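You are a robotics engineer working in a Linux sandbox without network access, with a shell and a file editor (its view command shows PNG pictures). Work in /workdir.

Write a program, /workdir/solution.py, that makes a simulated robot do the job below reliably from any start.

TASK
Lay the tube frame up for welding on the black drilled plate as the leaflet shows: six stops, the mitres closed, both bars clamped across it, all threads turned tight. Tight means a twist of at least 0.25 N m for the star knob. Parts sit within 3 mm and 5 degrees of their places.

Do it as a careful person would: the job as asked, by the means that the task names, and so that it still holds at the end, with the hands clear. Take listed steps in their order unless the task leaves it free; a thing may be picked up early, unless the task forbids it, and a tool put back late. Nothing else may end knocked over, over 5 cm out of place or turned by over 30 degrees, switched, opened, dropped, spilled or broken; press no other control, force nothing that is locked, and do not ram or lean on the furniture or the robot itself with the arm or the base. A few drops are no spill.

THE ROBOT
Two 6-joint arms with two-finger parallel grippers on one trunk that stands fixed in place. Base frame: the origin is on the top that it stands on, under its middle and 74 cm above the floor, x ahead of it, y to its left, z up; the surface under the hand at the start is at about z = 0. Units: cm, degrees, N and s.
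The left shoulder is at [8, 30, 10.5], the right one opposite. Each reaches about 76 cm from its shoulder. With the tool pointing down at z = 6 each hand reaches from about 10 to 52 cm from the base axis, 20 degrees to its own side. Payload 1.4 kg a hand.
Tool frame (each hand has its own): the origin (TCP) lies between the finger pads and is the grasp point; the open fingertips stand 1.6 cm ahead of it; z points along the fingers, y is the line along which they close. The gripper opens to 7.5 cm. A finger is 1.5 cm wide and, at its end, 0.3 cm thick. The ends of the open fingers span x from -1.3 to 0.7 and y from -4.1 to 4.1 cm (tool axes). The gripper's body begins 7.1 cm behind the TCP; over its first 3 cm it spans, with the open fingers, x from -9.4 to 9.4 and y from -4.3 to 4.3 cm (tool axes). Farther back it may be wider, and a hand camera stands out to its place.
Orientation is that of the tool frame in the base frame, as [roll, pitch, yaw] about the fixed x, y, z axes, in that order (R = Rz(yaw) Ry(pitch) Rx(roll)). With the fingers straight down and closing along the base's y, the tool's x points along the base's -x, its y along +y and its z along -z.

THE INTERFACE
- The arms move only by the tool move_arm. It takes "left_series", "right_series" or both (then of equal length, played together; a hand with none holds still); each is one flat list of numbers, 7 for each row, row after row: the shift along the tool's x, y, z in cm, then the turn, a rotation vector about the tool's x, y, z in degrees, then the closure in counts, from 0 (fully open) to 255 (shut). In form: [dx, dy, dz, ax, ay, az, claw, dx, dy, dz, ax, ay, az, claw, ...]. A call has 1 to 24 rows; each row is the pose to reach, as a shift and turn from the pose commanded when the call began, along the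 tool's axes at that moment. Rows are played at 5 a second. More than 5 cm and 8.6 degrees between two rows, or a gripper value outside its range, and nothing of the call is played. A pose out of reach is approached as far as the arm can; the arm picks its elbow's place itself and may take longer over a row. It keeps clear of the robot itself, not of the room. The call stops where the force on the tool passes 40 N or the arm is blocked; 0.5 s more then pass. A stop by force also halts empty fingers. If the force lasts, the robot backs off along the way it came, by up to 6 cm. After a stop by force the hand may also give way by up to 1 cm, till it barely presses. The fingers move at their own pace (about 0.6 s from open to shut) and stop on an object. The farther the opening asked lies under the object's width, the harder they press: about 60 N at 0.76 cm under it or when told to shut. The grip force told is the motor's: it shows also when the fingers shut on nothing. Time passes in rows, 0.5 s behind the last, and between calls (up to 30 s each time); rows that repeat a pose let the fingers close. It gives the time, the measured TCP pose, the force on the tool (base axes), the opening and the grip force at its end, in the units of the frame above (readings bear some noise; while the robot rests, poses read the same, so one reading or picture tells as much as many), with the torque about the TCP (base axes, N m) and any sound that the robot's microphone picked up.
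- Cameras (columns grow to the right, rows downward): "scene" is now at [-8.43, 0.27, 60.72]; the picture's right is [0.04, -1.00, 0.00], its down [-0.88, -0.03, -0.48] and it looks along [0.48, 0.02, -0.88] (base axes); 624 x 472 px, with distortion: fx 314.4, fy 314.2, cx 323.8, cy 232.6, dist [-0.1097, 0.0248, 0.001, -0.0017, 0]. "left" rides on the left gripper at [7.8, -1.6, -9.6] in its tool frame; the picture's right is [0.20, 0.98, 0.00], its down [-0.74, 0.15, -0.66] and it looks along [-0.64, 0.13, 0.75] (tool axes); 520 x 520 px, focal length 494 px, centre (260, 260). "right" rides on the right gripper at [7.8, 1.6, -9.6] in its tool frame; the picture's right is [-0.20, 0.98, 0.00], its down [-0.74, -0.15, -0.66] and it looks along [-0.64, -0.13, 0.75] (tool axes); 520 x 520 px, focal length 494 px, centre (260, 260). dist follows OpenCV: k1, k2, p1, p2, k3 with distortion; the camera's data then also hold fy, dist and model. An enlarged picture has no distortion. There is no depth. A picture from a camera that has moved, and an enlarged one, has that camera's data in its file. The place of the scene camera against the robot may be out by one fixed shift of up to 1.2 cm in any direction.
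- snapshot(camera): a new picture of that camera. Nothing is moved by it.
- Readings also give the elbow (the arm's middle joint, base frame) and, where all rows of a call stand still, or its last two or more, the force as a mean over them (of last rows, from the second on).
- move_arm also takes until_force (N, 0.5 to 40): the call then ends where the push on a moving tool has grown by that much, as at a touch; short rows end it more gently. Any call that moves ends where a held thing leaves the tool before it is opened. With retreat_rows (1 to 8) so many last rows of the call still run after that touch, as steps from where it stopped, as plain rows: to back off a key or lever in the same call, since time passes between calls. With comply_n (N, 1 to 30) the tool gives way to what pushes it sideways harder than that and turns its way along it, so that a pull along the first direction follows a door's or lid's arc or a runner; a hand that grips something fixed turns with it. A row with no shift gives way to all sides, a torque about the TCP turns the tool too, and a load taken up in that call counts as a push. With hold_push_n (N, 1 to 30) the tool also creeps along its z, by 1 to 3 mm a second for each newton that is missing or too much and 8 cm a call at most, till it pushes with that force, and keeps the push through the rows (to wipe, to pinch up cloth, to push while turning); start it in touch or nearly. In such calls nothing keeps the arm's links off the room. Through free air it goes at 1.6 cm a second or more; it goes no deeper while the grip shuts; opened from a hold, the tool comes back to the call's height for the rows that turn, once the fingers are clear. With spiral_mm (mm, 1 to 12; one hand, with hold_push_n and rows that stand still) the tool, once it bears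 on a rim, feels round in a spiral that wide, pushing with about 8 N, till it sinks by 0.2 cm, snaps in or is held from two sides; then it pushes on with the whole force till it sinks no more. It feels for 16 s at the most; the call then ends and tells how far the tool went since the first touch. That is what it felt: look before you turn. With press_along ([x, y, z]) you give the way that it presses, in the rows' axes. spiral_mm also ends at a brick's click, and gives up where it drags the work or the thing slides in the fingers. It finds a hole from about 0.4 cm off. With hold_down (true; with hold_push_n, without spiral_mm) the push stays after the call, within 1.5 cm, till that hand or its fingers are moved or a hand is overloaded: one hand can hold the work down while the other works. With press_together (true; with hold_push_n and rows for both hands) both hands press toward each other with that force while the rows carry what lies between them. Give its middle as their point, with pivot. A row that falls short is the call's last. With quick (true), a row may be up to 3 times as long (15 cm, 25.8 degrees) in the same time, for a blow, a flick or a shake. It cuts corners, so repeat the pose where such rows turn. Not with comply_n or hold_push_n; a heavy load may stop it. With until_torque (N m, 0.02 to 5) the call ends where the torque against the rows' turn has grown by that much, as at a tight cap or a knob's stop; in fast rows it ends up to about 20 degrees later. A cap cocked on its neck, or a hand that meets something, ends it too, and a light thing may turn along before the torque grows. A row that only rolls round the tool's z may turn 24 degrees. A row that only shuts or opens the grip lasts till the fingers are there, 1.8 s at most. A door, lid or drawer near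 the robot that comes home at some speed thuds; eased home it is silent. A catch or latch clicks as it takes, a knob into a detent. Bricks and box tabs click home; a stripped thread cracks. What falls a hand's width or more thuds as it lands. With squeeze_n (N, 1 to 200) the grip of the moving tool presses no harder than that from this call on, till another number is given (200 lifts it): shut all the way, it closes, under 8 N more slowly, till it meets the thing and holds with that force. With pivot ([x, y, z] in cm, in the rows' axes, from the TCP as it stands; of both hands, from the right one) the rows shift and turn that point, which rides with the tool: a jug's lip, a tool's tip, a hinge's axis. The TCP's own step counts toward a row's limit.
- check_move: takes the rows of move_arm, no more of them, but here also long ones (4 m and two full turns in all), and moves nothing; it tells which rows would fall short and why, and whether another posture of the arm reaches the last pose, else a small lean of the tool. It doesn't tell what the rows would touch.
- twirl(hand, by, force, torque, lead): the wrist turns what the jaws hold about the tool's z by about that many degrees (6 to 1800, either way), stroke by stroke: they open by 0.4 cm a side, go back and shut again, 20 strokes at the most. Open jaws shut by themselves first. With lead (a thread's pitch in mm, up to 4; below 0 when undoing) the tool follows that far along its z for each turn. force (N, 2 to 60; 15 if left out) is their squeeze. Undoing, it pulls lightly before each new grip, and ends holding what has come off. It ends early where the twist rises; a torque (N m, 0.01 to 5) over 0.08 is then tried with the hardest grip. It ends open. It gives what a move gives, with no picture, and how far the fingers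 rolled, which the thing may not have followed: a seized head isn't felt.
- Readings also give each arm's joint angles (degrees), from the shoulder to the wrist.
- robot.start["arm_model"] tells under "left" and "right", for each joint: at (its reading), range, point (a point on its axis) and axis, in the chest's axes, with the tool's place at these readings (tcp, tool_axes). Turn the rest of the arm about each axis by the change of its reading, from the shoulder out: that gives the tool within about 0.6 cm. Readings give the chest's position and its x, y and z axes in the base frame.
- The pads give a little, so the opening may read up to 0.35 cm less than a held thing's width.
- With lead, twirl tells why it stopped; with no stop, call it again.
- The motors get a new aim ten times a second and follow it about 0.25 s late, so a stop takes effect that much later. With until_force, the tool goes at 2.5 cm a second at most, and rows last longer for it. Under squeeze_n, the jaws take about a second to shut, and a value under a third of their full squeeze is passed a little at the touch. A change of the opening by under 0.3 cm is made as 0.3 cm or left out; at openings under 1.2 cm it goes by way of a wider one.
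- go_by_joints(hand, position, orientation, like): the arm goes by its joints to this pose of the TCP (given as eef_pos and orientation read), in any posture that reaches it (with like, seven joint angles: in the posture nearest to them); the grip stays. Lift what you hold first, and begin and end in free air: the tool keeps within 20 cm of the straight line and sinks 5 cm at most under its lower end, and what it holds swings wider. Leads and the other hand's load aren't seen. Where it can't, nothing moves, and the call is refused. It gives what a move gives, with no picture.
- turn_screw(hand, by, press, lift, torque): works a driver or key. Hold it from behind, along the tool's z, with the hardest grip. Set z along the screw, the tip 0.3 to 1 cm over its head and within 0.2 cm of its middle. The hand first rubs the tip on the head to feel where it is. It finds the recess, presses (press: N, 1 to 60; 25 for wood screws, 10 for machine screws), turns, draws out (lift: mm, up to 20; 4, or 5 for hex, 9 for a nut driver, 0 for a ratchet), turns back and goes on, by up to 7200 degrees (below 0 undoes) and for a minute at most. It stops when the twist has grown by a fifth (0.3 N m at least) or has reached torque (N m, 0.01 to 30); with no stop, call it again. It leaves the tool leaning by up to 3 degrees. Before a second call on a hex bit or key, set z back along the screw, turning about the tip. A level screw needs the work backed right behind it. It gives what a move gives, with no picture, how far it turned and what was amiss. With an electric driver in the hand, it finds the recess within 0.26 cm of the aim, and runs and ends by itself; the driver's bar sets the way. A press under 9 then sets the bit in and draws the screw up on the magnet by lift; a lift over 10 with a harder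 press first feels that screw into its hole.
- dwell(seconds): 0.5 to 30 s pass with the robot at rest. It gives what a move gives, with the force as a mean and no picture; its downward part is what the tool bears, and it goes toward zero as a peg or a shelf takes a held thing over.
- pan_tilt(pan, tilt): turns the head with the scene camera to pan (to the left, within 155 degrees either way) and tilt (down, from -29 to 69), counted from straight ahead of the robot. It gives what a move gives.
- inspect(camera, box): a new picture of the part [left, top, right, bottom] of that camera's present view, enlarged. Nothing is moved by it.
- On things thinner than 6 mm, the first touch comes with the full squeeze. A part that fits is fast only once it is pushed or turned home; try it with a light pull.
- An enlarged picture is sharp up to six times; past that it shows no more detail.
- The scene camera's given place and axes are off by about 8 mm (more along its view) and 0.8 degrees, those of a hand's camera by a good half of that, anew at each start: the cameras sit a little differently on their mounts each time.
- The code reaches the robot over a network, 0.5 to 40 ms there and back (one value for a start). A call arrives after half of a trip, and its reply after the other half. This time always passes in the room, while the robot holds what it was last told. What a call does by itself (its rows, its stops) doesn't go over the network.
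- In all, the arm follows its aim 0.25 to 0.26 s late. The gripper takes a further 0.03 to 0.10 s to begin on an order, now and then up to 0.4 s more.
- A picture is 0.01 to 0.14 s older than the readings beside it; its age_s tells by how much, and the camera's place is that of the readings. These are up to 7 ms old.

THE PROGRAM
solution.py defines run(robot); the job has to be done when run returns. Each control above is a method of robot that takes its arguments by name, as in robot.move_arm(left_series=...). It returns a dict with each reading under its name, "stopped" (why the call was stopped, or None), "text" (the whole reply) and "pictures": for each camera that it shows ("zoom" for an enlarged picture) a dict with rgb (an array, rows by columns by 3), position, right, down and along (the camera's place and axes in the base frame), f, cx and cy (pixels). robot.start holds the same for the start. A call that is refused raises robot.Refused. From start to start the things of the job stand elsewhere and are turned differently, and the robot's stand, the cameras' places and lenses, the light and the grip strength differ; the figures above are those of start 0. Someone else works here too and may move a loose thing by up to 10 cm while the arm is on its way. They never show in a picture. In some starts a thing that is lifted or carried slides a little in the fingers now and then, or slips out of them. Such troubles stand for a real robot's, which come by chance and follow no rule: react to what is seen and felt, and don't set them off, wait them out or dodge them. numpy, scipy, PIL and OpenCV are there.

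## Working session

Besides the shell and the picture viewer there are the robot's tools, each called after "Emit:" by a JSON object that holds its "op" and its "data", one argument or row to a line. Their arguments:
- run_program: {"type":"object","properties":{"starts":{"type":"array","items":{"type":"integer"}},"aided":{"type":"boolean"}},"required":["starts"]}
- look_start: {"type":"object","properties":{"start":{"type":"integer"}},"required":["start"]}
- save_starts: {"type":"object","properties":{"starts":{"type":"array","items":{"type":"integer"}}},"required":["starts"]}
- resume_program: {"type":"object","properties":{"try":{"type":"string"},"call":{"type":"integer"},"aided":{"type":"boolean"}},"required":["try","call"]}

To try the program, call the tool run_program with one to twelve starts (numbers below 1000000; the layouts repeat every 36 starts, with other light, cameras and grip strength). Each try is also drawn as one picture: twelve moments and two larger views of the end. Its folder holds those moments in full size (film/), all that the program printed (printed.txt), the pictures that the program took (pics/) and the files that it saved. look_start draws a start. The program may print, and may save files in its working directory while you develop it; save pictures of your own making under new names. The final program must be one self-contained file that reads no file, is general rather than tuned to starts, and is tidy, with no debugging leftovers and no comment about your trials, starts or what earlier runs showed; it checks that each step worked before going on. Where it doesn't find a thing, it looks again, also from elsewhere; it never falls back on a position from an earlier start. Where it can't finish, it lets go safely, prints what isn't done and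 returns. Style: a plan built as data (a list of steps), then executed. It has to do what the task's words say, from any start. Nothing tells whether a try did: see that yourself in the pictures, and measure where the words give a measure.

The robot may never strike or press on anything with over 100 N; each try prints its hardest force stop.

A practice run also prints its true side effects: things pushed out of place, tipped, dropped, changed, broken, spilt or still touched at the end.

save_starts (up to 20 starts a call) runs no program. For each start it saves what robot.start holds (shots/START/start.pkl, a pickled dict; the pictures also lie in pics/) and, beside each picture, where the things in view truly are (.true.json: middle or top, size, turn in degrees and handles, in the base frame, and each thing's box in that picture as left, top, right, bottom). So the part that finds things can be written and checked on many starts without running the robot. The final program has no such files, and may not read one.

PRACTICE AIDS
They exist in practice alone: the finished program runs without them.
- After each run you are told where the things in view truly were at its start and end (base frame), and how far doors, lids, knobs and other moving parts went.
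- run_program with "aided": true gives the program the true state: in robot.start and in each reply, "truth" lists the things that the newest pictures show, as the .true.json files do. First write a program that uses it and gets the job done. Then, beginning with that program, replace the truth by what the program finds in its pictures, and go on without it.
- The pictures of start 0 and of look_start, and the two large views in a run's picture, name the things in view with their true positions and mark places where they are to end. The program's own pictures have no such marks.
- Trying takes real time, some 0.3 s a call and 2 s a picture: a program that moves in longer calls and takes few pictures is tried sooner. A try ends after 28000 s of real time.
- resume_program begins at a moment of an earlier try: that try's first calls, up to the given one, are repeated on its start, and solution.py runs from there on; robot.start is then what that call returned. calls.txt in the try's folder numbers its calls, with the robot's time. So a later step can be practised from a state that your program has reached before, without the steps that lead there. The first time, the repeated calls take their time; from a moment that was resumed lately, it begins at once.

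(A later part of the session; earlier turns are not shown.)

```bash
cd /workdir/dev; cat parts/h_grips.py; sed -n 1,200p parts/i_skills.py
```

```text
# ---------------------------------------------------------------- choosing grips

HOVER = 4.8
PICK_GAPS = (1.0, 0.6, 0.35)
RELEASE_GAP = 0.4
RELAY_COST = 30.0
STOP_HEIGHT = 3.2
DIP = 5.0
TUBE_TOP = PLATE_TOP + 2.5
BAR_TOP = TUBE_TOP + 1.4
SLOTS = {
    PIN: [flat_pose(x, y, PLATE_TOP - PIN_SHANK, 0) for x, y in ((-10, -10), (-10, 10), (10, -10), (10, 10), (0, -15), (0, 15))],
    LONG_TUBE: [flat_pose(7.45 * sign, 0, PLATE_TOP, 90 * sign) for sign in (-1, 1)],
    SHORT_TUBE: [flat_pose(0, 12.45 * sign, PLATE_TOP, 90 + 90 * sign) for sign in (-1, 1)],
    BAR: [flat_pose(*stud, TUBE_TOP, 0) for stud in STUDS],
    KNOB: [flat_pose(*stud, BAR_TOP, 0) for stud in STUDS],
}


class Handling:
    """The ways to hold a kind of part: tool poses in its frame with their costs, and the turns that leave it the same."""

    def __init__(self, width, entry, spins, styles):
        self.width, self.entry = width, entry
        self.spins = hinge(2, np.arange(spins) * 360 / spins)
        self.grips = np.array([tool_pose(place, yaw, lean) for place, yaw, lean, _ in styles])
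        self.costs = np.array([cost for *_, cost in styles])


def tip_drop(lean):
    """How far the lowest corner of a leaning finger lies under the TCP."""
    lean = math.radians(lean)
    return FINGER_TIP * math.cos(lean) + max(0.7 * math.sin(lean), -0.5 * math.sin(lean))


def beam_styles(kind, offsets, yaws):
    leans = (-25, -12, 0, 10, 20, 30, 40)
    return [((offset, 0, clear + tip_drop(lean)), yaw, lean, (lean / 25) ** 2 + (offset / 2.4) ** 2 + 2 * clear)
            for offset in offsets for yaw in yaws for lean in leans for clear in (0.3, 0.4 * kind.size[2])]


HANDLING = {
    PIN: Handling(2.4, 2.8, 24, [((0, 0, low + tip_drop(lean)), 0, lean, (lean / 28) ** 2 + 2 * (low - 2.6))
                            for lean in (-70, -60, -50, -40, -25, -12, 0, 12, 25, 40, 50, 60, 70) for low in (2.6, 3.4, 4.2)]),
    LONG_TUBE: Handling(2.5, 3.8, 1, beam_styles(LONG_TUBE, (-9, -6, -4, -2, 0, 2, 4, 6, 9), (0, 180))),
    SHORT_TUBE: Handling(2.5, 3.8, 1, beam_styles(SHORT_TUBE, (-4.2, -3.6, -3, 0, 3, 3.6, 4.2), (0, 180))),
    BAR: Handling(2.6, 3.0, 2, beam_styles(BAR, (-6.5, -4, -2, 0, 2, 4, 6.5), (0,))),
    KNOB: Handling(3.9, 1.6, 24, [((0, 0, low + tip_drop(lean)), 0, lean, (lean / 20) ** 2 + low)
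                             for lean in (-25, -12, 0, 12, 25, 40) for low in (0.7, 1.5)]),
}


@dataclass
class Reach:
    """For each style of grip, how an arm best holds a part in one place: the cost, the tool pose and the opening."""
    cost: np.ndarray
    tool: np.ndarray
    opening: np.ndarray


@dataclass
class Carry:
    cost: float
    arm: Arm
    part: Part
    style: int
    grasp: np.ndarray
    opening: float
    slot: np.ndarray
    release: np.ndarray
    number: int = None
    setbacks: int = 0


def way_out(tools):
    """The direction nearest to straight up in which the open fingers slide off a part."""
    across = tools[..., :3, 1]
    return unit(Z - across * across[..., 2:])


def strain(arm, tools, straight):
    """Cost of the postures for these poses, from which the hand must rise straight by so much and then to a hover."""
    def raised(poses, height):
        poses = poses.copy()
        poses[..., :3, 3] += height * way_out(poses)
        return poses

    room = joint_room(arm.joints_at(tools)) - 2
    able = room > 0
    if able.any():
        room[able] = np.minimum(room[able], joint_room(arm.joints_at(raised(tools[able], straight))) - 1)
        room[able] *= joint_room(arm.joints_near(raised(tools[able], HOVER + 0.5))) > 0
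    return np.where(room > 0, 12 / (np.abs(room) + 3), np.inf)


def finger_room(opening, solids, tools):
    """The room that the hand has to spare in these poses, among solids and over the table."""
    skin = hand_skin(opening, 0.45)
    points = carried(tools, skin)
    extra = 0.5 * (skin[:, 2] < -4)
    return np.minimum((distance_to(solids, points) - extra).min(1), (points[..., 2] - extra).min(1) * 2) - 0.15


def reach_for(bench, arm, kind, frame, gaps, without=(), styles=True):
    """How the arm can hold a part that lies in this frame, with one of these gaps beside each finger."""
    handling = HANDLING[kind]
    tools = frame @ handling.spins @ handling.grips[:, None]
    straight = handling.entry if on_plate(frame[:3, 3]) else 1.5
    cost = np.where(np.reshape(styles, (-1, 1)), strain(arm, tools, straight), np.inf) + 10 * tools[..., 2, 1] ** 2
    opening, able = np.zeros(cost.shape), np.isfinite(cost)
    if able.any():
        tall = bench.fixtures[-3:] + bench.parked_solids(arm)
        near = [planes for planes in bench.solids(without) if distance_to([planes], apply(frame, kind.skin)).min() < 15]
        rooms = np.array([in_batches(partial(finger_room, handling.width + 2 * space, near), tools[able], 25) for space in gaps])
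        costs = np.where(rooms > 0, 0.5 / (np.abs(rooms) + 0.05) + 1.5 / np.array(gaps)[:, None], np.inf)
        far = arm.clearances(arm.joints_at(tools[able]), tall, handling.width + 2 * gaps[0]).min(1)
        cost[able] += np.where(far > 1.0, np.min(costs, 0) + 6 * ramp(far, 4, 1), np.inf)
        opening[able] = handling.width + 2 * np.array(gaps)[np.argmin(costs, 0)]
    if on_plate(frame[:3, 3]):
        holes = carried(inverse(tools @ camera_seat(arm.side)), bench.empty_holes())
        slopes = holes[..., :2] / np.abs(holes[..., 2:])
        cost += 6 / (1 + ((np.abs(slopes[..., 0]) < 0.45) & (np.abs(slopes[..., 1] - 0.13) < 0.33)).sum(-1))
        if kind is KNOB:
            cost[able] += np.clip(70 - arm.joints_at(tools[able])[:, 5], 0, None) / 10
    for failed in bench.failures:
        apart = step_of(inverse(failed) @ tools) / np.repeat([1.5, 15], 3)
        cost += 6 * np.exp(-(apart ** 2).sum(-1) / 2)
    best = np.arange(len(cost)), cost.argmin(1)
    return Reach(cost[best], tools[best], opening[best])


def pick_reach(bench, arm, part):
    """A part that is in hand already can only be held as it is."""
    carry, count = bench.carry, len(HANDLING[part.kind].grips)
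    if carry and carry.part is part:
        cost = np.where((np.arange(count) == carry.style) & (arm is carry.arm), 0.0, np.inf)
        return Reach(cost, np.tile(carry.grasp, (count, 1, 1)), np.full(count, carry.opening))
    return reach_for(bench, arm, part.kind, part.frame, PICK_GAPS, [part])


def place_reach(bench, arm, kind, slot, parts, styles=True):
    """Parts that lie in the slot already are no obstacles; a knob goes onto its stud from an upright hand."""
    gone = [part for part in parts if overlap(part, Part(kind, slot))]
    if kind is KNOB and on_plate(slot[:3, 3]):
        styles = styles & (HANDLING[KNOB].grips[:, 2, 2] < -0.999)
    return reach_for(bench, arm, kind, slot, (RELEASE_GAP,), gone, styles)


def carry_of(arm, part, pick, place):
    cost = pick.cost + place.cost + HANDLING[part.kind].costs
    style = cost.argmin()
    grasp, release = pick.tool[style], place.tool[style]
    return Carry(cost[style], arm, part, style, grasp, pick.opening[style], release @ inverse(grasp) @ part.frame, release)


def spots_for(bench, part):
    """Frames in which a part may be put by for a new grip: on the free table, and for a pin in a spare hole."""
    kind = part.kind
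    yaws = np.arange(0, 180 if kind is BAR else 1 if kind is KNOB else 360, 20.0)
    rest = hinge(1, 90, (-2.7, 0, 1.2)) if kind is PIN else np.eye(4)
    places = apply(bench.base, level_grid((6, -56), (56, 57), 0, 1 / 3).reshape(-1, 3))
    solids = bench.solids([part]) + bench.parked_solids()
    places = places[(distance_to(solids, places) > 4) & (np.abs(places[:, 1]) < 48)]
    frames = np.array([pose(place) for place in places])[:, None] @ hinge(2, yaws) @ rest
    frames = frames.reshape(-1, 4, 4)
    spine = np.outer(np.linspace(-0.5, 0.5, 9), kind.size * (X if kind.oblong else Z)) + kind.middle
    room = distance_to(solids, carried(frames, spine)).min(1) - kind.size[1] / 2
    frames, costs = frames[room > 1.5], 6 / room[room > 1.5] + 6 * (kind is PIN)
    if kind is PIN:
        spare = [pose(hole - PIN_SHANK * Z) for hole in bench.empty_holes()
                 if all(norm((hole - slot[:3, 3])[:2]) > 1 for slot in SLOTS[PIN])]
        frames, costs = np.concatenate([frames, spare]), np.append(costs, np.zeros(len(spare)))
    return frames, costs


def rough_costs(arm, kind, frames, style_costs):
    """What it costs at best to reach each of the frames with one of the cheapest styles, things around aside."""
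    handling = HANDLING[kind]
    styles = np.argsort(style_costs)[:8 if kind.oblong else 3]
    styles = styles[np.isfinite(style_costs[styles])]
    spins = handling.spins[::max(1, len(handling.spins) // 8)]
    costs = np.full(len(frames), np.inf)
    for style in styles:
        tools = frames[:, None] @ spins @ handling.grips[style]
        upright = (np.abs(tools[..., 2, 1]) < 0.1) & (tools[..., 2, 0] > -0.77) & (tools[..., 2, 0] < 0.5) & (tools[..., 2, 2] < 0)
        cost = np.full(upright.shape, np.inf)
        cost[upright] = strain(arm, tools[upright], 1.5)
        costs = np.minimum(costs, cost.min(1) + style_costs[style])
    return costs


def plan_relay(bench, part, picks, places):
    """A carry to a spot from which the part can go on into a slot, or failing that comes nearer to the plate."""
    kind, own = part.kind, HANDLING[part.kind].costs
    frames, costs = spots_for(bench, part)
    there = np.min([rough_costs(arm, kind, frames, pick.cost + own) for arm, pick in picks.items()], 0)
    onward = np.min([rough_costs(arm, kind, frames, place.cost + own) for (arm, _), place in places.items()], 0)
    nearer = 60 + np.linalg.norm(frames[:, :2, 3] - (-20, 0), axis=1) / 2
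    rough = costs + there + np.minimum(onward, nearer)
    options = []
    for spot in np.argsort(rough)[:30]:
        if np.isinf(rough[spot]) or sum(carry.cost < 60 for carry in options) >= 3:
            break
        carry = min((carry_of(arm, part, pick, place_reach(bench, arm, kind, frames[spot], [part], np.isfinite(pick.cost)))
                     for arm, pick in picks.items()), key=lambda carry: carry.cost)
        if np.isfinite(carry.cost):
            again = {arm: reach_for(bench, arm, kind, frames[spot], PICK_GAPS, [part]) for arm in picks}
            rest = min((again[arm].cost + place.cost + own).min() for (arm, _), place in places.items())
            carry.cost += costs[spot] + min(rest, nearer[spot])
            options.append(carry)
    return min(options, key=lambda carry: carry.cost, default=None)


def plan_carry(bench, kind):
    """The next carry of a part of this kind: into an open slot where one grip does it, else to a spot between."""
    parts = [bench.carry.part] if bench.carry else [part for part in bench.loose if part.kind is kind]
    numbers = [number for number in range(KIT[kind]) if (kind, number) not in bench.placed]
    arms = list(bench.arms.values())
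    picks = {part: {arm: pick_reach(bench, arm, part) for arm in arms} for part in parts}
    places = {(arm, number): place_reach(bench, arm, kind, SLOTS[kind][number], parts) for arm in arms for number in numbers}
    direct = [[min((carry_of(arm, part, picks[part][arm], places[arm, number]) for arm in arms), key=lambda carry: carry.cost)
               for number in numbers] for part in parts]
    for carry in (carry for row in direct for carry in row):
        blocked = any(overlap(other, Part(kind, carry.slot)) for other in parts if other is not carry.part)
        if blocked or bench.carry and bench.carry.setbacks >= 2:
            carry.cost = np.inf
    costs = np.array([[min(carry.cost, RELAY_COST) for carry in row] for row in direct]).reshape(len(parts), len(numbers))
    pairs = sorted(zip(*linear_sum_assignment(costs)), key=lambda pair: costs[pair])
    for row, column in pairs:
        carry = direct[row][column]
        carry.number = numbers[column]
        relay = plan_relay(bench, parts[row], picks[parts[row]], places) if carry.cost >= RELAY_COST else None
        if relay and relay.cost < carry.cost + 10:
            return relay
        if np.isfinite(carry.cost):
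            return carry
    raise Setback(f"no {kind.name} is found that can be gripped")


# ---------------------------------------------------------------- picking up


def motion(kind, old, new):
    """The least motion that takes a part from one frame to another; a round part keeps its spin."""
    if kind.oblong:
        return new @ inverse(old)
    return pose(new[:3, 3], turn_onto(old[:3, 2], new[:3, 2])) @ pose(-old[:3, 3])


def hover(bench, arm, tool, heights, back=0.0):
    """Travels to the first of these heights over a pose that the arm reaches; back draws the hand away from it too."""
    away = way_out(tool) - back * tool[:3, 2] * (1, 1, 0) * (tool[2, 0] < 0)
    postures = arm.joints_near(np.array([shifted(tool, height * away) for height in heights]))
    able = joint_room(postures) > 0
    if not able.any():
        raise Setback(f"the {arm.side} hand cannot get over its aim")
    bench.travel(arm, postures[able.argmax()])


def rise(arm, height, stride=1.0):
    """Lifts the hand straight off, as far toward that height as the arm reaches."""
    tool = arm.tool
    goals = np.array([shifted(tool, way_out(tool) * height * share) for share in np.linspace(1, 0.1, 10)])
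    arm.slide(goals[(joint_room(arm.joints_near(goals)) > 0).argmax()], stride)


def refit(part, views, window=0.0):
    """A resting part fitted anew from near where it is believed to be."""
    trial = slide_part(part, views[0], window) if window else part
    tip = 0.2 if part.tilt < 3 else 4.0
    spin = 0.1 if part.kind is PIN and part.tilt < 60 else 10 if part.kind is KNOB else 3
    return fit_part(trial, views, (0.4, 0.4, 0.08, tip, tip, spin), pose(trial.middle))


def refind(bench, arm, part):
    """Looks at a loose part from the hand and gives the motion by which its place has been put right."""
    view = arm.look(bench.solids([part]))
    found = max((refit(part, [view], size) for size in (0.0, 0.7, 1.5)), key=lambda trial: trial.merit)
    trace("refind", found, view, found.frame[:3, 3] - part.frame[:3, 3])
    if found.seen < 0.15:
        return np.eye(4)
    if found.merit < 0.35 or norm(found.middle - part.middle) > 1.5:
        bench.phantoms.append(part)
        raise Setback(f"a {part.kind.name} is not where it was")
    change, part.frame = motion(part.kind, part.frame, found.frame), found.frame
    return change


def centred(part, tool):
    """The part in the tool's frame, once the shut pads have squared it."""
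    frame = inverse(tool) @ part.frame
    axis = frame[:3, 1] * np.sign(frame[1, 1]) if part.kind.oblong else unit(Y - frame[:3, 2] * frame[1, 2])
    frame = pose(rotation=turn_onto(axis, Y)) @ frame
    return Part(part.kind, shifted(frame, -Y * frame[1, 3]))


def holds(arm, kind):
    return -0.6 < arm.opening - HANDLING[kind].width < 0.35


def check_grip(arm, kind):
    if not holds(arm, kind):
        raise Setback(f"the {arm.side} hand does not hold the {kind.name}")


def grip(bench, carry):
    """Takes hold of a part where it lies."""
    arm, part, grasp = carry.arm, carry.part, carry.grasp
    bench.use(arm)
    arm.set_fingers(carry.opening)
    bench.failures.append(grasp)
    hover(bench, arm, grasp, (7, 6, HOVER), back=1.0)
    grasp = refind(bench, arm, part) @ grasp
    hover(bench, arm, grasp, (HOVER, HOVER - 0.7))
    up = way_out(grasp)
    top = apply(part.frame, part.kind.skin)
    top = top[np.linalg.norm((top - grasp[:3, 3])[:, :2], axis=1) < 4]
    entry = min(((top - grasp[:3, 3]) @ up).max() + FINGER_TIP + 0.3, HOVER - RUN_UP)
    for _ in range(3):
        arm.stroke(shifted(grasp, entry * up), up, [grasp])
        grasp = refind(bench, arm, part) @ grasp
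        miss = step_of(inverse(arm.tool) @ grasp)
        trace("miss", miss)
        if (np.abs(miss[:3]) < (0.6 if part.kind.oblong else 0.25, 0.25, 0.35)).all():
            break
        if abs(miss[2]) < 0.5:
            arm.take_up(grasp)
        rise(arm, entry)
    else:
        raise Setback(f"the fingers do not get round the {part.kind.name}")
    held = centred(part, arm.tool)
    arm.set_fingers(0.0, 5)
    trace("grip", arm.opening, arm.reply[arm.side + "_grasp_force"])
    check_grip(arm, part.kind)
    arm.held, carry.grasp, bench.carry = held, grasp, carry
    bench.loose = [other for other in bench.loose if other is not part]
    bench.placed = {key: other for key, other in bench.placed.items() if other is not part}
    bench.failures.pop()


def head_views(bench, part):
    """Enlarged scene pictures of a part: one, or one of either end of a long tube."""
    length = part.kind.size[0]
    spans = [(sign * (length / 2 - 3), 7) for sign in (-1, 1)] if length > 20 else [(0, max(5, length / 2 + 1.5))]
    views = [bench.head.zoom(apply(part.frame, part.kind.middle + offset * X), reach) for offset, reach in spans]
    for view in views:
        view.screens = bench.solids([part]) + bench.arm_solids()
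    return views


def between_ends(part, views):
    """A beam shifted along itself to where the head sees its ends, if it does."""
    trials = [Part(part.kind, part.frame @ pose(X * shift)) for shift in (0, -0.9, 0.9)]
    found = max((fit_part(trial, views, (0.4, 0.05, 0.05, 0.1, 0.2, 0.2), trial.frame, (0.45, 0.3, 0.15, 0.08)) for trial in trials),
                key=lambda trial: trial.support + trial.ends)
    shift = (inverse(part.frame) @ found.frame)[0, 3] if found.ends > 0.6 else 0.0
    return Part(part.kind, part.frame @ pose(X * shift), found.support, ends=found.ends)


def beam_in_hand(part, tool, view, others):
    """A held beam as the hand's view and the head's show it; it may have slid or swung between the pads."""
    pivot = pose(tool[:3, 3], part.frame[:3, :3])

    def fitted(trial, reaches):
        trial = fit_part(trial, [view], (0.12, 0.06, 0.25, 0.6, 4, 0.6), pivot, reaches)
        return trial, between_ends(trial, others)

    part = between_ends(part, others)
    near, far = fitted(part, (0.15, 0.08))
    if near.support < 0.8:
        swung = [Part(part.kind, nudge_about(pivot, np.array([0, 0, drop, 0, swing, 0])) @ part.frame)
                 for drop in (0.5, 0, -0.5, -1) for swing in range(-40, 41, 5)]
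        swung = sorted((fit_part(trial, [view], (0.3, 0.06, 0.25, 0.6, 4, 0.6), pivot) for trial in swung), key=lambda trial: -trial.support)
        best = max((fitted(trial, (0.15, 0.08)) for trial in swung[:6]), key=lambda pair: pair[0].support + pair[1].support)
        if best[0].support + best[1].support > near.support + far.support + 0.12:
            near, far = best
    trace("ends", far, *others, far.ends)
    return Part(part.kind, far.frame, near.support)


def round_in_hand(part, tool, view):
    """A held pin or knob as the hand's view shows it."""
    spins = (0, 17, 34) if part.kind is KNOB else (0,)
    spread = (0.25, 0.06, 0.25, 0.6, 4, 8 if part.kind is KNOB else 0.6)
    found = max((fit_part(Part(part.kind, part.frame @ hinge(2, spin)), [view], spread, tool) for spin in spins),
                key=lambda trial: trial.merit)
    if found.support < 0.8:
        swung = [Part(part.kind, nudge_about(tool, np.array([0, 0, drop, 0, swing, 0])) @ found.frame)
                 for drop in (-0.5, 0, 0.5, 1) for swing in range(-30, 31, 10)]
        found = max([found] + [fit_part(trial, [view], spread, tool) for trial in swung],
                    key=lambda trial: trial.merit + 0.08 * (trial is found))
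    return found


def inspect_load(bench, arm, view):
    """Finds anew how the part sits in the fingers; gives it as it hangs in the room."""
    check_grip(arm, arm.held.kind)
    tool = view.frame @ inverse(arm.camera) @ arm.tool
    part = Part(arm.held.kind, tool @ arm.held.frame)
    found = beam_in_hand(part, tool, view, head_views(bench, part)) if part.kind.oblong else round_in_hand(part, tool, view)
    trace("load", found, view, step_of(inverse(tool) @ found.frame @ inverse(arm.held.frame)))
    if found.support > 0.45:
        arm.held = Part(part.kind, inverse(tool) @ found.frame)
    return Part(part.kind, tool @ arm.held.frame)


# ---------------------------------------------------------------- putting down


def aim_at(bench, arm, slot):
    """Looks at the plate and the held part, and gives the tool pose that has the part in the slot."""
    view = bench.sight_plate(arm)
    trace("holes", view.holes, step_of(inverse(arm.camera) @ view.frame))
    part = inspect_load(bench, arm, view)
    return motion(part.kind, part.frame, slot) @ arm.tool


def height_over(arm, goal):
    return arm.tool[2, 3] - goal[2, 3]


def off(slot, along=0.0, inward=0.0, height=0.0, dip=0.0):
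    """The motion that takes a part out of its slot by so much, its +x end dipped by so many degrees."""
    return nudge_about(slot, np.array([along, inward, height, 0, dip, 0]))


def approach(bench, arm, slot, route):
    """Takes the held part along a route of offsets from its slot, once its aim holds at the first of them."""
    goal = aim_at(bench, arm, slot)
    up = (route[0] - route[1]) @ slot[:, 3]
    up = up[:3] / up[2]
    for _ in range(3):
        arm.stroke(route[0] @ goal, up)
        arm.take_up(route[0] @ goal)
        goal = aim_at(bench, arm, slot)
        miss = (arm.tool - route[0] @ goal)[:3, 3]
        trace("aim", miss, arm.trim)
```

```bash
cd /workdir/dev; sed -n 200,520p parts/i_skills.py
```

```text
        trace("aim", miss, arm.trim)
        if norm(miss * (1, 1, 0.6)) < 0.2:
            break
    arm.stroke(route[0] @ goal, up, [offset @ goal for offset in route[1:]], 0.25)
    trace("enter", (arm.tool - route[-1] @ goal)[:3, 3], arm.reply[arm.side + "_force"])
    return goal


def circle(arm, middle, radii):
    """Goes once round a pose, level, at radii that grow from the first to the second."""
    steps = ring(1, 0, 12) * np.linspace(*radii, 12)[:, None]
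    arm.follow(arm.joints_at(np.array([shifted(middle, step) for step in steps])))


def press(arm, goal, way, most):
    """Pushes ever harder toward a pose, till the tool is there or the push has grown to most."""
    for force in np.arange(0, most + 0.1, 0.3):
        arm.push = force * way
        arm.follow(arm.joints_at(goal[None]))
        trace("push", force, (arm.tool - goal)[:3, 3], step_of(inverse(goal) @ arm.tool)[3:])
        if (arm.tool - goal)[:3, 3] @ way > -0.03:
            break


def touch_down(arm, goal):
    """Lowers the held part till it bears on what is under it, with a wiggle where it binds."""
    for _ in range(3):
        arm.slide(shifted(goal, -0.3 * Z), 0.4)
        trace("down", (arm.tool - goal)[:3, 3], arm.reply[arm.side + "_force"])
        if height_over(arm, goal) < 0.35:
            return
        circle(arm, shifted(goal, -0.7 * Z), (0.3, 0.5))
    raise Setback(f"the {arm.held.kind.name} sticks on its way down")


def feel_in(bench, arm, slot, level):
    """Lowers the held part into or onto a round mate that it meets at that height, spiralling on the rim if need be."""
    for attempt in range(4):
        inside = off(slot, height=level - 1.2)
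        goal = approach(bench, arm, slot, [off(slot, height=level + 0.4), inside])
        rim = min(height_over(arm, goal), level + 0.2)
        radii = np.linspace(0.1, 0.7 + 0.1 * attempt, 7)
        for span in zip(radii, radii[1:]):
            if height_over(arm, goal) < level - 0.65 or height_over(arm, goal) < rim - 0.3:
                return touch_down(arm, goal)
            circle(arm, shifted(goal, (rim - 0.55) * Z), span)
            trace("feel", (arm.tool - goal)[:3, 3], arm.reply[arm.side + "_force"])
        rise(arm, 1.5)
    raise Setback(f"the {arm.held.kind.name} does not go into its place")


def settle(bench, arm, slot, goal, within):
    """Sets the held beam down over again till its miss along, across and in heading is within these."""
    bias, level = np.zeros(6), np.array([1, 1, 0, 0, 0, 1])
    for _ in range(4):
        aim = nudge_about(slot, bias) @ goal
        arm.stroke(off(slot, height=0.1) @ aim, Z, [off(slot, height=-0.25) @ aim], 0.3)
        goal = aim_at(bench, arm, slot)
        miss = step_of(inverse(slot) @ arm.tool @ inverse(goal) @ slot)
        trace("settle", miss)
        if (np.abs(miss[level > 0]) < within).all():
            break
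        bias -= 0.6 * miss * level
    if height_over(arm, goal) > 0.5:
        raise Setback(f"something lies under the {arm.held.kind.name}")
    return goal


def work_in(arm, slot, goal):
    """Slides the held short tube to a pose with a dying sway, by which it finds the middle between two mitres."""
    bias = np.zeros(2)
    for sway in np.linspace(0.25, 0.0, 7):
        arm.follow(arm.joints_near(np.array([off(slot, bias[0] + sway * way, bias[1], -0.1) @ goal for way in (1, 1, -1, -1, 0)])))
        miss = ((goal - arm.tool)[:3, 3] @ slot[:3, :3])[:2]
        trace("work", miss, bias)
        if norm(miss) < 0.05:
            break
        bias += np.clip(miss * (0.4, 0.9), -0.15, 0.15)


def put_by(bench, carry):
    """Sets a part down on the table, where it rights itself if it hangs askew."""
    arm = carry.arm
    goal = aim_at(bench, arm, carry.slot)
    if gap(goal, carry.release)[1] > 12:
        goal = carry.release
    arm.stroke(shifted(goal, 2.5 * Z), Z, [shifted(goal, -0.3 * Z)])
    if height_over(arm, goal) > 0.6:
        arm.slide(shifted(goal, -1.2 * Z), 0.3)


def seat_stop(bench, carry):
    feel_in(bench, carry.arm, carry.slot, PIN_SHANK)


def lay_long_tube(bench, carry):
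    arm, slot = carry.arm, carry.slot
    inside = off(slot, inward=0.2, height=STOP_HEIGHT - 1.2)
    goal = approach(bench, arm, slot, [off(slot, inward=0.35, height=STOP_HEIGHT + 0.4), inside])
    if height_over(arm, inside @ goal) > 0.7:
        raise Setback("the long tube does not go down between the stops")
    true_long_tube(bench, arm, slot, goal)


def true_long_tube(bench, arm, slot, goal):
    """Midway between the plate's ends, and out against the stops."""
    goal = settle(bench, arm, slot, goal, (0.08, 0.3, 1.5))
    press(arm, off(slot, inward=-0.2, height=-0.15) @ goal, -slot[:3, 1], 1.5)


def lay_short_tube(bench, carry):
    """Against its stop with one end dipped, along to that mitre, the other end down, and in till the mitres close."""
    arm, slot = carry.arm, carry.slot
    rooms = {end: joint_room(arm.joints_at(off(slot, height=3.5, dip=DIP * end) @ carry.release)) for end in (-1, 1)}
    end = max(rooms, key=rooms.get)
    route = [off(slot, along * end, inward, height, DIP * end)
             for along, inward, height in ((-0.5, 0.3, 3.7), (-0.5, 0.15, 2.85), (-0.4, -0.35, 2.55), (0.35, -0.35, 2.5))]
    for force in (0.6, 2.4, 4.2):
        goal = approach(bench, arm, slot, route)
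        press(arm, off(slot, 0.45 * end, -0.35, 2.5, DIP * end) @ goal, end * slot[:3, 0], force)
        arm.push = np.minimum(1, 0.6 / (norm(arm.push) + 1e-6)) * arm.push
        arm.follow(arm.line([route[-1] @ goal, *(off(slot, 0.45 * end, -0.35, height) @ goal for height in (1.4, 0.5))], 0.3))
        arm.push = np.zeros(3)
        trace("level", (arm.tool - goal)[:3, 3], step_of(inverse(goal) @ arm.tool)[3:], arm.reply[arm.side + "_force"])
        if height_over(arm, goal) < 1.25:
            break
        rise(arm, 2.5)
    else:
        raise Setback("the short tube does not go down between its stop and the mitres")
    touch_down(arm, off(slot, inward=-0.1) @ goal)
    work_in(arm, slot, off(slot, inward=0.16) @ aim_at(bench, arm, slot))


def lay_bar(bench, carry):
    feel_in(bench, carry.arm, carry.slot, STUD_TOP - TUBE_TOP)


def true_bar(bench, arm, slot, goal):
    settle(bench, arm, slot, goal, (0.2, 0.2, 1.5))


def start_knob(bench, carry):
    """Sets the knob on its stud and turns it on, till it stays there against a light pull."""
    arm, slot = carry.arm, carry.slot
    for _ in range(3):
        goal = approach(bench, arm, slot, [off(slot, height=1.5), off(slot, height=0.5)])
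        tools = nudge_about(slot, 0.6 * np.eye(6)[2]) @ slot @ hinge(2, np.arange(25) * -WINDING_STEP) @ inverse(slot) @ goal
        path = arm.joints_at(tools)
        path = path[np.minimum.accumulate(joint_room(path)) > 2]
        if len(path) < 10:
            raise Setback(f"the {arm.side} hand has no room to turn the star knob")
        arm.follow(path[1:], until_torque=WINDING_TORQUE)
        before = arm.tool
        arm.slide(shifted(before, 0.9 * Z), 0.3)
        trace("pull", len(path), height_over(arm, before), (before - goal)[:3, 3], arm.reply[arm.side + "_force"])
        if height_over(arm, before) < 0.5:
            arm.slide(before, 0.3)
            return
        rise(arm, 1.5)
        hover(bench, arm, carry.release, (HOVER,))
    raise Setback("the star knob does not take the thread")


SETTERS = {PIN: seat_stop, LONG_TUBE: lay_long_tube, SHORT_TUBE: lay_short_tube, BAR: lay_bar, KNOB: start_knob}


def let_go(bench, arm):
    """Opens the fingers and draws them off; gives the part as it is believed to lie."""
    part = Part(arm.held.kind, arm.tool @ arm.held.frame)
    arm.held = bench.carry = None
    bench.loose.append(part)
    arm.relax()
    arm.set_fingers(HANDLING[part.kind].width + 2 * RELEASE_GAP)
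    rise(arm, 6.0, 0.7)
    return part


def set_down(bench, arm):
    """Lowers the held part where it is, till it bears on something, and lets go."""
    for _ in range(40):
        goal = shifted(arm.tool, -Z)
        arm.slide(goal, 0.5)
        if height_over(arm, goal) > 0.6:
            break
    let_go(bench, arm)


def offset_from(part, slot):
    """Shifts and turns of a part from its slot, in the slot's axes."""
    step = step_of(inverse(slot) @ motion(part.kind, slot, part.frame) @ slot)
    return np.append(step[:3], wrap(step[3:], 180 if part.kind is BAR else 360))


def measure(part, slot, views):
    """The part fitted as one that has gone into its slot: a beam lies level there, a round part stands on its axis."""
    along, across, height, _, _, yaw = offset_from(part, slot)
    if part.kind.oblong:
        trials, spread = [slot @ flat_pose(along, across, 0, yaw)], (0.3, 0.3, 0.02, 0.1, 0.1, 2)
    else:
        spins = (0, 17, 34) if part.kind is KNOB else (0,)
        trials = [slot @ flat_pose(0, 0, level, spin) for level in (0, max(height, 0.4)) for spin in spins]
        spread = (0.05, 0.05, 0.4, 0.5, 0.5, 10 if part.kind is KNOB else 0.1)
    return max((fit_part(Part(part.kind, frame), views, spread) for frame in trials), key=lambda found: found.support)


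def is_seated(part, slot):
    """Whether a part has gone into its slot, if perhaps askew."""
    offset = np.abs(offset_from(part, slot))
    limits = (0.9, 0.9, 0.3, 4, 4, 12) if part.kind.oblong else (0.3, 0.3, 1.4 if part.kind is KNOB else 0.35, 5, 5, 180)
    return part.support > 0.45 and (offset < limits).all()


def leave_in(bench, arm, number):
    """Lets go of a part in its slot and checks that it lies there; what is in doubt is left for the next survey."""
    part = let_go(bench, arm)
    slot = SLOTS[part.kind][number]
    views = [bench.sight_plate(arm, without=[part])] + (head_views(bench, part) if part.kind.oblong else [])
    found = measure(part, slot, views)
    trace("measure", found, *views, offset_from(found, slot))
    bench.loose.remove(part)
    bench.placed[part.kind, number] = found if is_seated(found, slot) else part
    if not is_seated(found, slot):
        raise Setback(f"the {part.kind.name} is not seen to lie where it was put")


def deliver(bench, carry):
    """Takes the held part to where a carry ends, and leaves it there."""
    arm = carry.arm
    bench.failures.append(carry.release)
    hover(bench, arm, carry.release, (6, HOVER))
    (SETTERS[carry.part.kind] if on_plate(carry.slot[:3, 3]) else put_by)(bench, carry)
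    bench.failures.pop()
    if carry.number is None:
        let_go(bench, arm).frame = carry.slot
    else:
        leave_in(bench, arm, carry.number)


def regrip(bench, kind, number):
    """Takes hold of a part that lies in its slot; gives the arm."""
    part = bench.placed[kind, number]
    reaches = {arm: pick_reach(bench, arm, part) for arm in bench.arms.values()}
    carry = min((carry_of(arm, part, reach, reach) for arm, reach in reaches.items()), key=lambda carry: carry.cost)
    if np.isinf(carry.cost):
        raise Setback(f"the {kind.name} cannot be gripped where it lies")
    grip(bench, carry)
    return carry.arm


# ---------------------------------------------------------------- tightening

WINDING_STEP = 7.2
WINDING_HEIGHT = BAR_TOP + 3.1
WINDING_OPENING = 6.5
WINDING_TORQUE = 0.3
TIGHT_TORQUE = 0.55


def winding_tools(bench, arm, stud):
    """The longest run of poses, half a turn at most, in which the upright hand turns clockwise over a stud."""
    tools = np.array([tool_pose((*stud, WINDING_HEIGHT), -yaw) for yaw in np.arange(0, 720, WINDING_STEP)])
    path = arm.joints_at(tools)
    able = joint_room(path) > 2
    if able.any():
        able[able] = arm.clearances(path[able], bench.fixtures[-3:]).min(1) > 1.0
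    entries = np.isfinite(strain(arm, tools, 1.0))
    runs = [run[able[run]] for run in np.split(np.arange(len(tools)), np.flatnonzero(~able))]
    run = max((run[np.maximum.accumulate(entries[run])] for run in runs), key=len)
    return tools[run[:25]]


def holds_twist(arm, tools):
    """Turns on in small steps till the soft wrist trails by as much as the wanted twist bends it."""
    for angle in np.arange(2.5, min(45, WINDING_STEP * len(tools)), 2.5):
        goal = tools[0] @ hinge(2, angle)
        arm.follow(arm.joints_at(goal[None]))
        twist = step_of(inverse(arm.tool) @ goal)[5] / SOFTNESS[5]
        trace("twist", angle, twist, arm.reply[arm.side + "_moment"][2])
        if twist > TIGHT_TORQUE and arm.reply[arm.side + "_moment"][2] > TIGHT_TORQUE:
            return True
    return False


def tighten(bench, number):
    """Winds a started knob down, stroke by stroke, till it is tight."""
    knob = bench.placed[KNOB, number]
    runs = {arm: winding_tools(bench, arm, STUDS[number]) for arm in bench.arms.values()}
    arm = max(runs, key=lambda arm: (len(runs[arm]), -norm(apply(bench.base, arm_foot(arm.side))[:2] - STUDS[number])))
    tools = runs[arm]
    if len(tools) < 5:
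        raise Setback("no hand has room to turn the star knob")
    bench.use(arm)
    arm.set_fingers(WINDING_OPENING)
    hover(bench, arm, tools[0], (HOVER,))
    bench.sight_plate(arm)
    arm.stroke(shifted(tools[0], 2.0 * Z), Z, [tools[0]])
    path, stiff = arm.joints_at(tools), False
    for _ in range(math.ceil(10 * 360 / WINDING_STEP / len(path))):
        arm.set_fingers(0.0, 3)
        check_grip(arm, KNOB)
        if stiff and holds_twist(arm, tools):
            bench.tight.add(number)
            break
        stiff = not stiff and not arm.follow(path[1:], until_torque=WINDING_TORQUE)
        trace("wind", len(path), stiff, arm.tool[:3, 3], arm.reply[arm.side + "_moment"][2])
        arm.set_fingers(WINDING_OPENING, 2)
        arm.follow(path[:np.abs(path - arm.q).sum(1).argmin() + 1:3][::-1], quick=True)
    arm.relax()
    arm.set_fingers(WINDING_OPENING)
    rise(arm, 6.0, 0.7)
    if number not in bench.tight:
        bench.loose.append(bench.placed.pop((KNOB, number)))
        raise Setback("the star knob turns without getting tight")
    knob.frame = SLOTS[KNOB][number]
```

```bash
cd /workdir/dev; cat parts/j_plan.py harness.py expA.py expB.py expS.py ck.py fb.py
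```

```text
# ---------------------------------------------------------------- the steps

MOST_SETBACKS = 30
CLOSED_GAP = 0.12


def seen_from_head(bench, key):
    """A placed part as enlarged scene pictures show it now."""
    part = bench.placed[key]
    views = head_views(bench, part)
    found = measure(part, SLOTS[key[0]][key[1]], views)
    trace("head", found, *views, offset_from(found, SLOTS[key[0]][key[1]]))
    return found


def survey(bench):
    """With both arms out of the way, checks what has been placed and finds all that lies loose."""
    bench.use(None)
    view = bench.head.panorama()
    bench.head.register(view, FINE_DOUBT)
    for key in [key for key in bench.placed if key[0] is not KNOB or key[1] not in bench.tight]:
        found = seen_from_head(bench, key)
        if is_seated(found, SLOTS[key[0]][key[1]]):
            bench.placed[key] = found
        elif found.seen > 0.3:
            del bench.placed[key]
    bench.take_stock(view)
    for part in [part for part in bench.loose if part.kind in SLOTS]:
        for number, slot in enumerate(SLOTS[part.kind]):
            if is_seated(part, slot):
                bench.loose.remove(part)
                bench.placed[part.kind, number] = part


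def calibrate(bench, side):
    bench.calibrate(bench.arms[side])


def find_all(bench):
    if bench.missing():
        bench.search(list(KIT) + [BLOCK])


def lay_all(bench, kind):
    """Brings every part of a kind into a slot, by way of a spot between where one grip cannot do it."""
    for _ in range(4 * KIT[kind]):
        if all((kind, number) in bench.placed for number in range(KIT[kind])):
            return
        if not bench.carry and not any(part.kind is kind for part in bench.loose):
            bench.search([kind])
        carry = plan_carry(bench, kind)
        trace("carry", kind.name, carry.arm.side, carry.number, carry.cost, carry.part.frame[:3, 3], carry.slot[:3, 3],
              carry.arm.joints_at(carry.grasp).round(), carry.arm.joints_at(carry.release).round(), carry.opening)
        if not bench.carry:
            grip(bench, carry)
            rise(carry.arm, 6.0)
        deliver(bench, carry)
        checkpoint(bench, kind.name)
    raise Setback(f"a {kind.name} does not get to its place")


def covered(bench, kind):
    """Whether a part lies on top of those of this kind."""
    return any(other is KNOB or other is BAR and kind is not BAR for other, _ in bench.placed)


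def true_up(bench, kind, setter, within):
    """Sets right each beam whose miss along, across or in heading is beyond these."""
    for number, slot in 2 * list(enumerate(SLOTS[kind])):
        if not covered(bench, kind) and (np.abs(offset_from(bench.placed[kind, number], slot)[[0, 1, 5]]) > within).any():
            arm = regrip(bench, kind, number)
            setter(bench, arm, slot, aim_at(bench, arm, slot))
            leave_in(bench, arm, number)


def mitre_gap(bench, slot, end):
    """Width of the dark line in the mitre at one end of a short tube's slot."""
    corner = slot @ flat_pose(7.45 * end, 0, 2.5, -45 if end > 0 else 45)
    view = bench.head.zoom(corner[:3, 3], 4)
    profile = np.median(sample(view.grey, view.project(apply(corner, level_grid((-1, -0.8), (1, 0.8), 0, 50)))), 0)
    steel = min(np.median(profile[:15]), np.median(profile[-15:]))
    return ramp(1 - profile / steel, 0.1, 0.5).sum() / 50


def close_mitres(bench):
    """Slides each short tube toward whichever of its mitres gapes, as far as its place allows."""
    for number, slot in 2 * list(enumerate(SLOTS[SHORT_TUBE])):
        bench.use(None)
        behind, ahead = (mitre_gap(bench, slot, end) for end in (-1, 1))
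        bench.placed[SHORT_TUBE, number] = seen_from_head(bench, (SHORT_TUBE, number))
        now = offset_from(bench.placed[SHORT_TUBE, number], slot)[:2]
        wanted = now + np.array([ahead - behind, ahead + behind]) / math.sqrt(2) + (0, 0.03)
        wanted *= min(1.0, 0.24 / norm(wanted))
        trace("mitres", number, behind, ahead, now, wanted)
        if max(behind, ahead) > CLOSED_GAP and norm(wanted - now) > 0.07 or norm(now) > 0.29:
            arm = regrip(bench, SHORT_TUBE, number)
            work_in(arm, slot, off(slot, *wanted) @ aim_at(bench, arm, slot))
            leave_in(bench, arm, number)
    checkpoint(bench, "mitres")


def tighten_all(bench):
    for number in range(KIT[KNOB]):
        if number not in bench.tight:
            tighten(bench, number)


def check_work(bench):
    """With the hands clear, looks at every part once more and tells of any that is off its place."""
    bench.use(None)
    for kind, number in bench.placed:
        found = seen_from_head(bench, (kind, number))
        offset = offset_from(found, SLOTS[kind][number])
        if found.seen > 0.3 and (found.support < 0.45 or norm(offset[:3]) > 0.35 or norm(offset[3:]) > 5):
            print(f"Not done: {kind.name} {number + 1} seems to be off its place.")


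# ---------------------------------------------------------------- the plan


@dataclass
class Step:
    aim: str
    action: callable
    arguments: tuple = ()


PLAN = [
    Step("look over the bench", survey),
    Step("learn the left arm's errors", calibrate, ("left",)),
    Step("learn the right arm's errors", calibrate, ("right",)),
    Step("find what the head does not see", find_all),
    Step("set the six stops", lay_all, (PIN,)),
    Step("lay the long tubes", lay_all, (LONG_TUBE,)),
    Step("true up the long tubes", true_up, (LONG_TUBE, true_long_tube, (0.16, 0.25, 1.2))),
    Step("lay the short tubes", lay_all, (SHORT_TUBE,)),
    Step("close the mitres", close_mitres),
    Step("lay the bars across", lay_all, (BAR,)),
    Step("square the bars", true_up, (BAR, true_bar, (0.3, 0.3, 2.5))),
    Step("start the star knobs", lay_all, (KNOB,)),
    Step("tighten the star knobs", tighten_all),
    Step("check the work", check_work),
]


def first_open(bench, reached):
    """The step to go on with: an earlier one, if a part that it placed has left its slot or may have been pushed."""
    for index, step in enumerate(PLAN[:reached + 1]):
        if step.action is lay_all and sum(kind in step.arguments for kind, _ in bench.placed) < KIT[step.arguments[0]]:
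            return index - (PLAN[index - 1].action is true_up and not bench.carry)
    return reached


def recover(bench):
    """After a setback: gets the hands free and clear, and looks round anew unless a part is still well held."""
    for arm in bench.arms.values():
        arm.relax()
        if arm.held and not holds(arm, arm.held.kind):
            arm.held = bench.carry = None
        if not arm.held and arm.claw == 255:
            arm.set_fingers(min(arm.opening + 1.5, FULL_OPENING))
        if arm.tool[2, 3] < 13:
            rise(arm, 5.0)
    if bench.carry:
        bench.carry.setbacks += 1
    else:
        survey(bench)


def stand_down(bench):
    """Puts by whatever is still held, on the spot if nothing else will do, and parks the arms."""
    for _ in range(3):
        try:
            if bench.carry:
                carry = bench.carry
                picks = {carry.arm: pick_reach(bench, carry.arm, carry.part)}
                relay = carry.setbacks < 4 and plan_relay(bench, carry.part, picks, {(carry.arm, 0): picks[carry.arm]})
                carry.setbacks = 4
                deliver(bench, relay) if relay else set_down(bench, carry.arm)
            return bench.use(None)
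        except (Setback, bench.robot.Refused) as trouble:
            print(f"While letting go: {trouble}")


def execute(bench, index=0):
    """Works through the plan; gives the steps that are left undone."""
    setbacks, troubled = 0, False
    while index < len(PLAN) and setbacks < MOST_SETBACKS:
        try:
            if troubled:
                recover(bench)
                index, troubled = first_open(bench, index), False
                checkpoint(bench, f"recovered, step {index}")
            trace("STEP", index, PLAN[index].aim, bench.arms["left"].reply["t"], bench.arms["right"].reply["t"])
            PLAN[index].action(bench, *PLAN[index].arguments)
            index += 1
            checkpoint(bench, f"step {index} next")
        except (Setback, bench.robot.Refused) as trouble:
            print(f"While trying to {PLAN[index].aim}: {trouble}")
            trace("SETBACK", trouble)
            setbacks, troubled = setbacks + 1, True
    return PLAN[index:]


def run(robot):
    try:
        bench = Bench(robot)
    except Setback as trouble:
        print(f"Nothing is done: {trouble}.")
        return
    undone = execute(bench)
    stand_down(bench)
    for step in undone:
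        print(f"Not done: {step.aim}.")

import pickle,time,os,io,sys
np.set_printoptions(precision=2,suppress=True,linewidth=170)
CALLS=[0]; T0=time.time(); TIMES={}; LAGS=[]
class Proxy:
    def __init__(s,robot,n=0): s.robot=robot; s.n=n; s.start=robot.start; s.Refused=robot.Refused; s.truth=None
    def __getattr__(s,name):
        f=getattr(s.robot,name)
        def call(**kw):
            t=time.time(); r=f(**kw); s.n+=1; CALLS[0]=s.n; e=TIMES.setdefault(name,[0,0.,0]); e[0]+=1; e[1]+=time.time()-t; e[2]+=len(kw.get('left_series') or kw.get('right_series') or [])//7
            if name not in ('snapshot','inspect'):
                odd=[l for l in r.get('text','').split('\n') if not l.startswith(('t:','left_','right_','chest','head','left joints','right joints','truth'))]
                if odd: trace('TEXT',name,str(odd)[:400])
            if r.get('truth'): s.truth=r['truth']
            return r
        return call
def _objs(robot):
    d={k:v for k,v in globals().items() if isinstance(v,(Kind,type)) and getattr(v,'__module__',None) in (Kind.__module__,)}; d['robot']=robot; return d
def checkpoint(b,name=''):
    objs={id(v):k for k,v in _objs(b.robot).items()}
    class P(pickle.Pickler):
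        def persistent_id(s,o): return objs.get(id(o))
    P(open(f'ck_{b.robot.n}.pkl','wb')).dump(b)
    with open('cks.txt','a') as f: f.write(f'{b.robot.n} {name} {time.time()-T0:.0f}s cpu {time.process_time():.0f} {[(k[:4],v[0],round(v[1]),v[2]) for k,v in TIMES.items()]}\n')
    pickle.dump(LAGS,open('lags.pkl','wb'))
def restore(robot,path):
    CALLS[0]=int(path.split('_')[-1][:-4])
    robot=Proxy(robot,int(path.split('_')[-1][:-4])); objs=_objs(robot)
    class U(pickle.Unpickler):
        def persistent_load(s,k): return objs[k]
    return U(open(path,'rb')).load()
def _overlay(part,v,size=300):
    s=v.scale_at(part.middle); h=min(max(part.kind.size)*0.62+0.8,v.width/2/s); z=size/(2*h*s); c=v.project(part.middle)
    if 2*h*s>=v.width-1: c=np.array([v.width,v.height])/2
    M=np.array([[z,0,size/2-z*c[0]],[0,z,size/2-z*c[1]]]); im=cv2.warpAffine(v.rgb,M,(size,size),flags=cv2.INTER_CUBIC); im=(255*(im/255)**0.8).astype(np.uint8)
    for p in visible_edges(part,v)[1]*z+M[:,2]: cv2.circle(im,(int(p[0]*16),int(p[1]*16)),10,(0,255,0),-1,cv2.LINE_AA,4)
    return im
_N=[0]
def trace(tag,*a):
    out=[];part=None
    for x in a:
        if isinstance(x,Part): part=x; out.append(f'{x.kind.name[:6]} m{x.merit:.2f} s{x.support:.2f} c{x.colour:.2f} v{x.seen:.2f}')
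        elif isinstance(x,View):
            _N[0]+=1; os.makedirs('tr',exist_ok=True); im=_overlay(part,x); cv2.putText(im,f'{_N[0]} {tag}',(3,14),0,0.5,(255,255,0),1); cv2.imwrite(f'tr/{_N[0]:03d}.jpg',im[...,::-1]); out.append(f'#{_N[0]}')
        elif isinstance(x,(float,np.floating)): out.append(f'{x:.2f}')
        else: out.append(str(x))
    with open('trace.txt','a') as f: f.write(' '.join([f'[{CALLS[0]}]',tag]+out)+'\n')

_play=Arm.play
def _logged(s,orders,**k):
    q0=s.q; r=_play(s,orders,**k); LAGS.append(dict(side=s.side,orders=np.array(orders),q0=q0,q=s.q,way=s.way.copy(),load=s.load,trim=s.trim.copy(),by=[sys._getframe(k).f_code.co_name for k in (2,3)])); return r
Arm.play=_logged

def guarded(f,*a):
    try: return f(*a)
    finally: pickle.dump(LAGS,open('lags.pkl','wb')); print(f'{time.time()-T0:.0f}s cpu {time.process_time():.0f}',[(k[:4],v[0],round(v[1]),v[2]) for k,v in TIMES.items()])
def _vget(s): return {k:v for k,v in s.__dict__.items() if k not in ('colour','grey','shade')}
View.__getstate__=_vget
_stock=Bench.take_stock
def _stock2(s,view):
    _stock(s,view); t=getattr(s.robot,'truth',None); _N[0]+=1; os.makedirs('tr',exist_ok=True); im=view.rgb.copy()
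    for p in s.parts():
        for x in visible_edges(p,view)[1]: cv2.circle(im,(int(x[0]),int(x[1])),1,(0,255,0) if p in s.loose else (0,255,255),-1)
    cv2.imwrite(f'tr/pano{_N[0]:03d}.jpg',im[...,::-1]); trace('pano',_N[0])
    if t: trace('truth',[(x['name'][:6],*x['centre'],x['yaw'],x.get('tilt')) for x in t if 'leaf' not in x['name']])
Bench.take_stock=_stock2

MOST_SETBACKS=10
def _lens(b):
    trace('winding',[[len(winding_tools(b,a,s)) for a in b.arms.values()] for s in STUDS])
PLAN[12]=Step('skip',_lens)
_run=run
def run(robot): guarded(_run,Proxy(robot))
MOST_SETBACKS=4
def main(robot):
    b=restore(robot,'/workdir/runs/021_start0/ck_451.pkl')
    b.tight=set(); b.phantoms=[]; b.carry=None
    for a in b.arms.values(): a.adrift=False
    survey(b)
    print([s.aim for s in execute(b,8)]); stand_down(b)
def run(robot): guarded(main,robot)
def main(robot):
    b=Bench(robot); survey(b); checkpoint(b,'survey')
def run(robot): guarded(main,Proxy(robot))
from lib import *
import lib,sys
sys.modules.setdefault('__main__')
class _R:
    class Refused(Exception): pass
    n=0
def trace(*a): pass
def checkpoint(*a): pass
lib.trace=trace; lib.checkpoint=checkpoint
def ck(run,n=None):
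    d=sorted(glob.glob(f'/workdir/runs/{run}*'))[-1] if not glob.glob(f'/workdir/runs/{run}') else f'/workdir/runs/{run}'
    ns=sorted(int(f.split('_')[-1][:-4]) for f in glob.glob(d+'/ck_*.pkl')); n=max(x for x in ns if n is None or x<=n)
    objs={k:v for k,v in vars(lib).items()}; objs['robot']=_R()
    class U(pickle.Unpickler):
        def persistent_load(s,k): return objs[k]
    return U(open(f'{d}/ck_{n}.pkl','rb')).load()
def bench(s):
    objs={k:v for k,v in vars(lib).items()}; objs['robot']=_R()
    class U(pickle.Unpickler):
        def persistent_load(s,k): return objs[k]
    return U(open(f'/workdir/dev/b/{s}.pkl','rb')).load()
import sys,re,ast; sys.path.insert(0,'/workdir/dev')
from ck import *
from pano import pano
import io,contextlib
NAME={'stop p':PIN,'long m':LONG_TUBE,'short ':SHORT_TUBE,'orange':BAR,'star k':KNOB}
def run_of(s): return sorted(glob.glob(f'/workdir/runs/0[23][0189]_start{s}'))[-1].split('/')[-1]
def first_ck(r):
    ns=sorted(int(f.split('_')[-1][:-4]) for f in glob.glob(f'/workdir/runs/{r}/ck_*.pkl')); return ck(r,ns[0])
def truth(r):
    T=[ast.literal_eval(l.split('truth ',1)[1]) for l in open(f'/workdir/runs/{r}/trace.txt') if '] truth ' in l][:2]; out=[]
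    for t in T[0]+T[1]:
        if t[0] in NAME and t[1:4] not in [o[1:4] for o in out]: out.append(t)
    for cam in ('scene','left','right'):
        f=f"/workdir/shots/{r.split('start')[1]}/pics/000_{cam}.true.json"
        for x in json.load(open(f))['things'] if glob.glob(f) else []:
            t=(x['name'][:6],*x['centre'],x['yaw'],x.get('tilt'))
            if t[0] in NAME and t[1:4] not in [o[1:4] for o in out]: out.append(t)
    return out
def view_of(r,b):
    with contextlib.redirect_stdout(io.StringIO()): v,_=pano(r,1)
    return v
def report(s,b,T):
    left=list(b.loose); out=f'{s}: n={len(T)} '; errs=[]
    for t in T:
        c=[p for p in left if p.kind is NAME[t[0]] and norm(apply(inverse(b.base),p.middle)-t[1:4])<2]
        if not c: out+=f' MISS{t}'; continue
        p=c[0]; left.remove(p); errs.append(norm(apply(inverse(b.base),p.middle)-t[1:4]))
        if t[5] or p.tilt>3 or p.merit<0.6: out+=f' [{t[0]} {t[1:3]} tilt {t[5]}/{p.tilt:.0f} m{p.merit:.2f}]'
    for p in left:
        if p.kind is not BLOCK: out+=f' EXTRA({p.kind.name},{apply(inverse(b.base),p.middle).round(1)},{p.merit:.2f})'
    if not any(p.kind is BLOCK for p in b.loose): out+=' NOBLOCK'
    print(out,f'err {max(errs):.2f}',flush=True)
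if __name__=='__main__':
    redo=sys.argv[1]=='redo'
    for s in (map(int,sys.argv[2:]) if sys.argv[2:] else range(36)):
        r=run_of(s); b=first_ck(r); b.dice=np.random.default_rng(0)
        if redo or r.startswith('028'): b.take_stock(view_of(r,b))
        report(s,b,truth(r)); objs={id(v):k for k,v in vars(lib).items() if isinstance(v,(Kind,type)) and getattr(v,'__module__',None)=='lib'}; objs[id(b.robot)]='robot'
        class P(pickle.Pickler):
            def persistent_id(s,o): return objs.get(id(o))
        b.head.wide.__dict__={k:v for k,v in b.head.wide.__dict__.items() if k not in ('colour','grey','shade')}
        P(open(f'/workdir/dev/b/{s}.pkl','wb')).dump(b)
```

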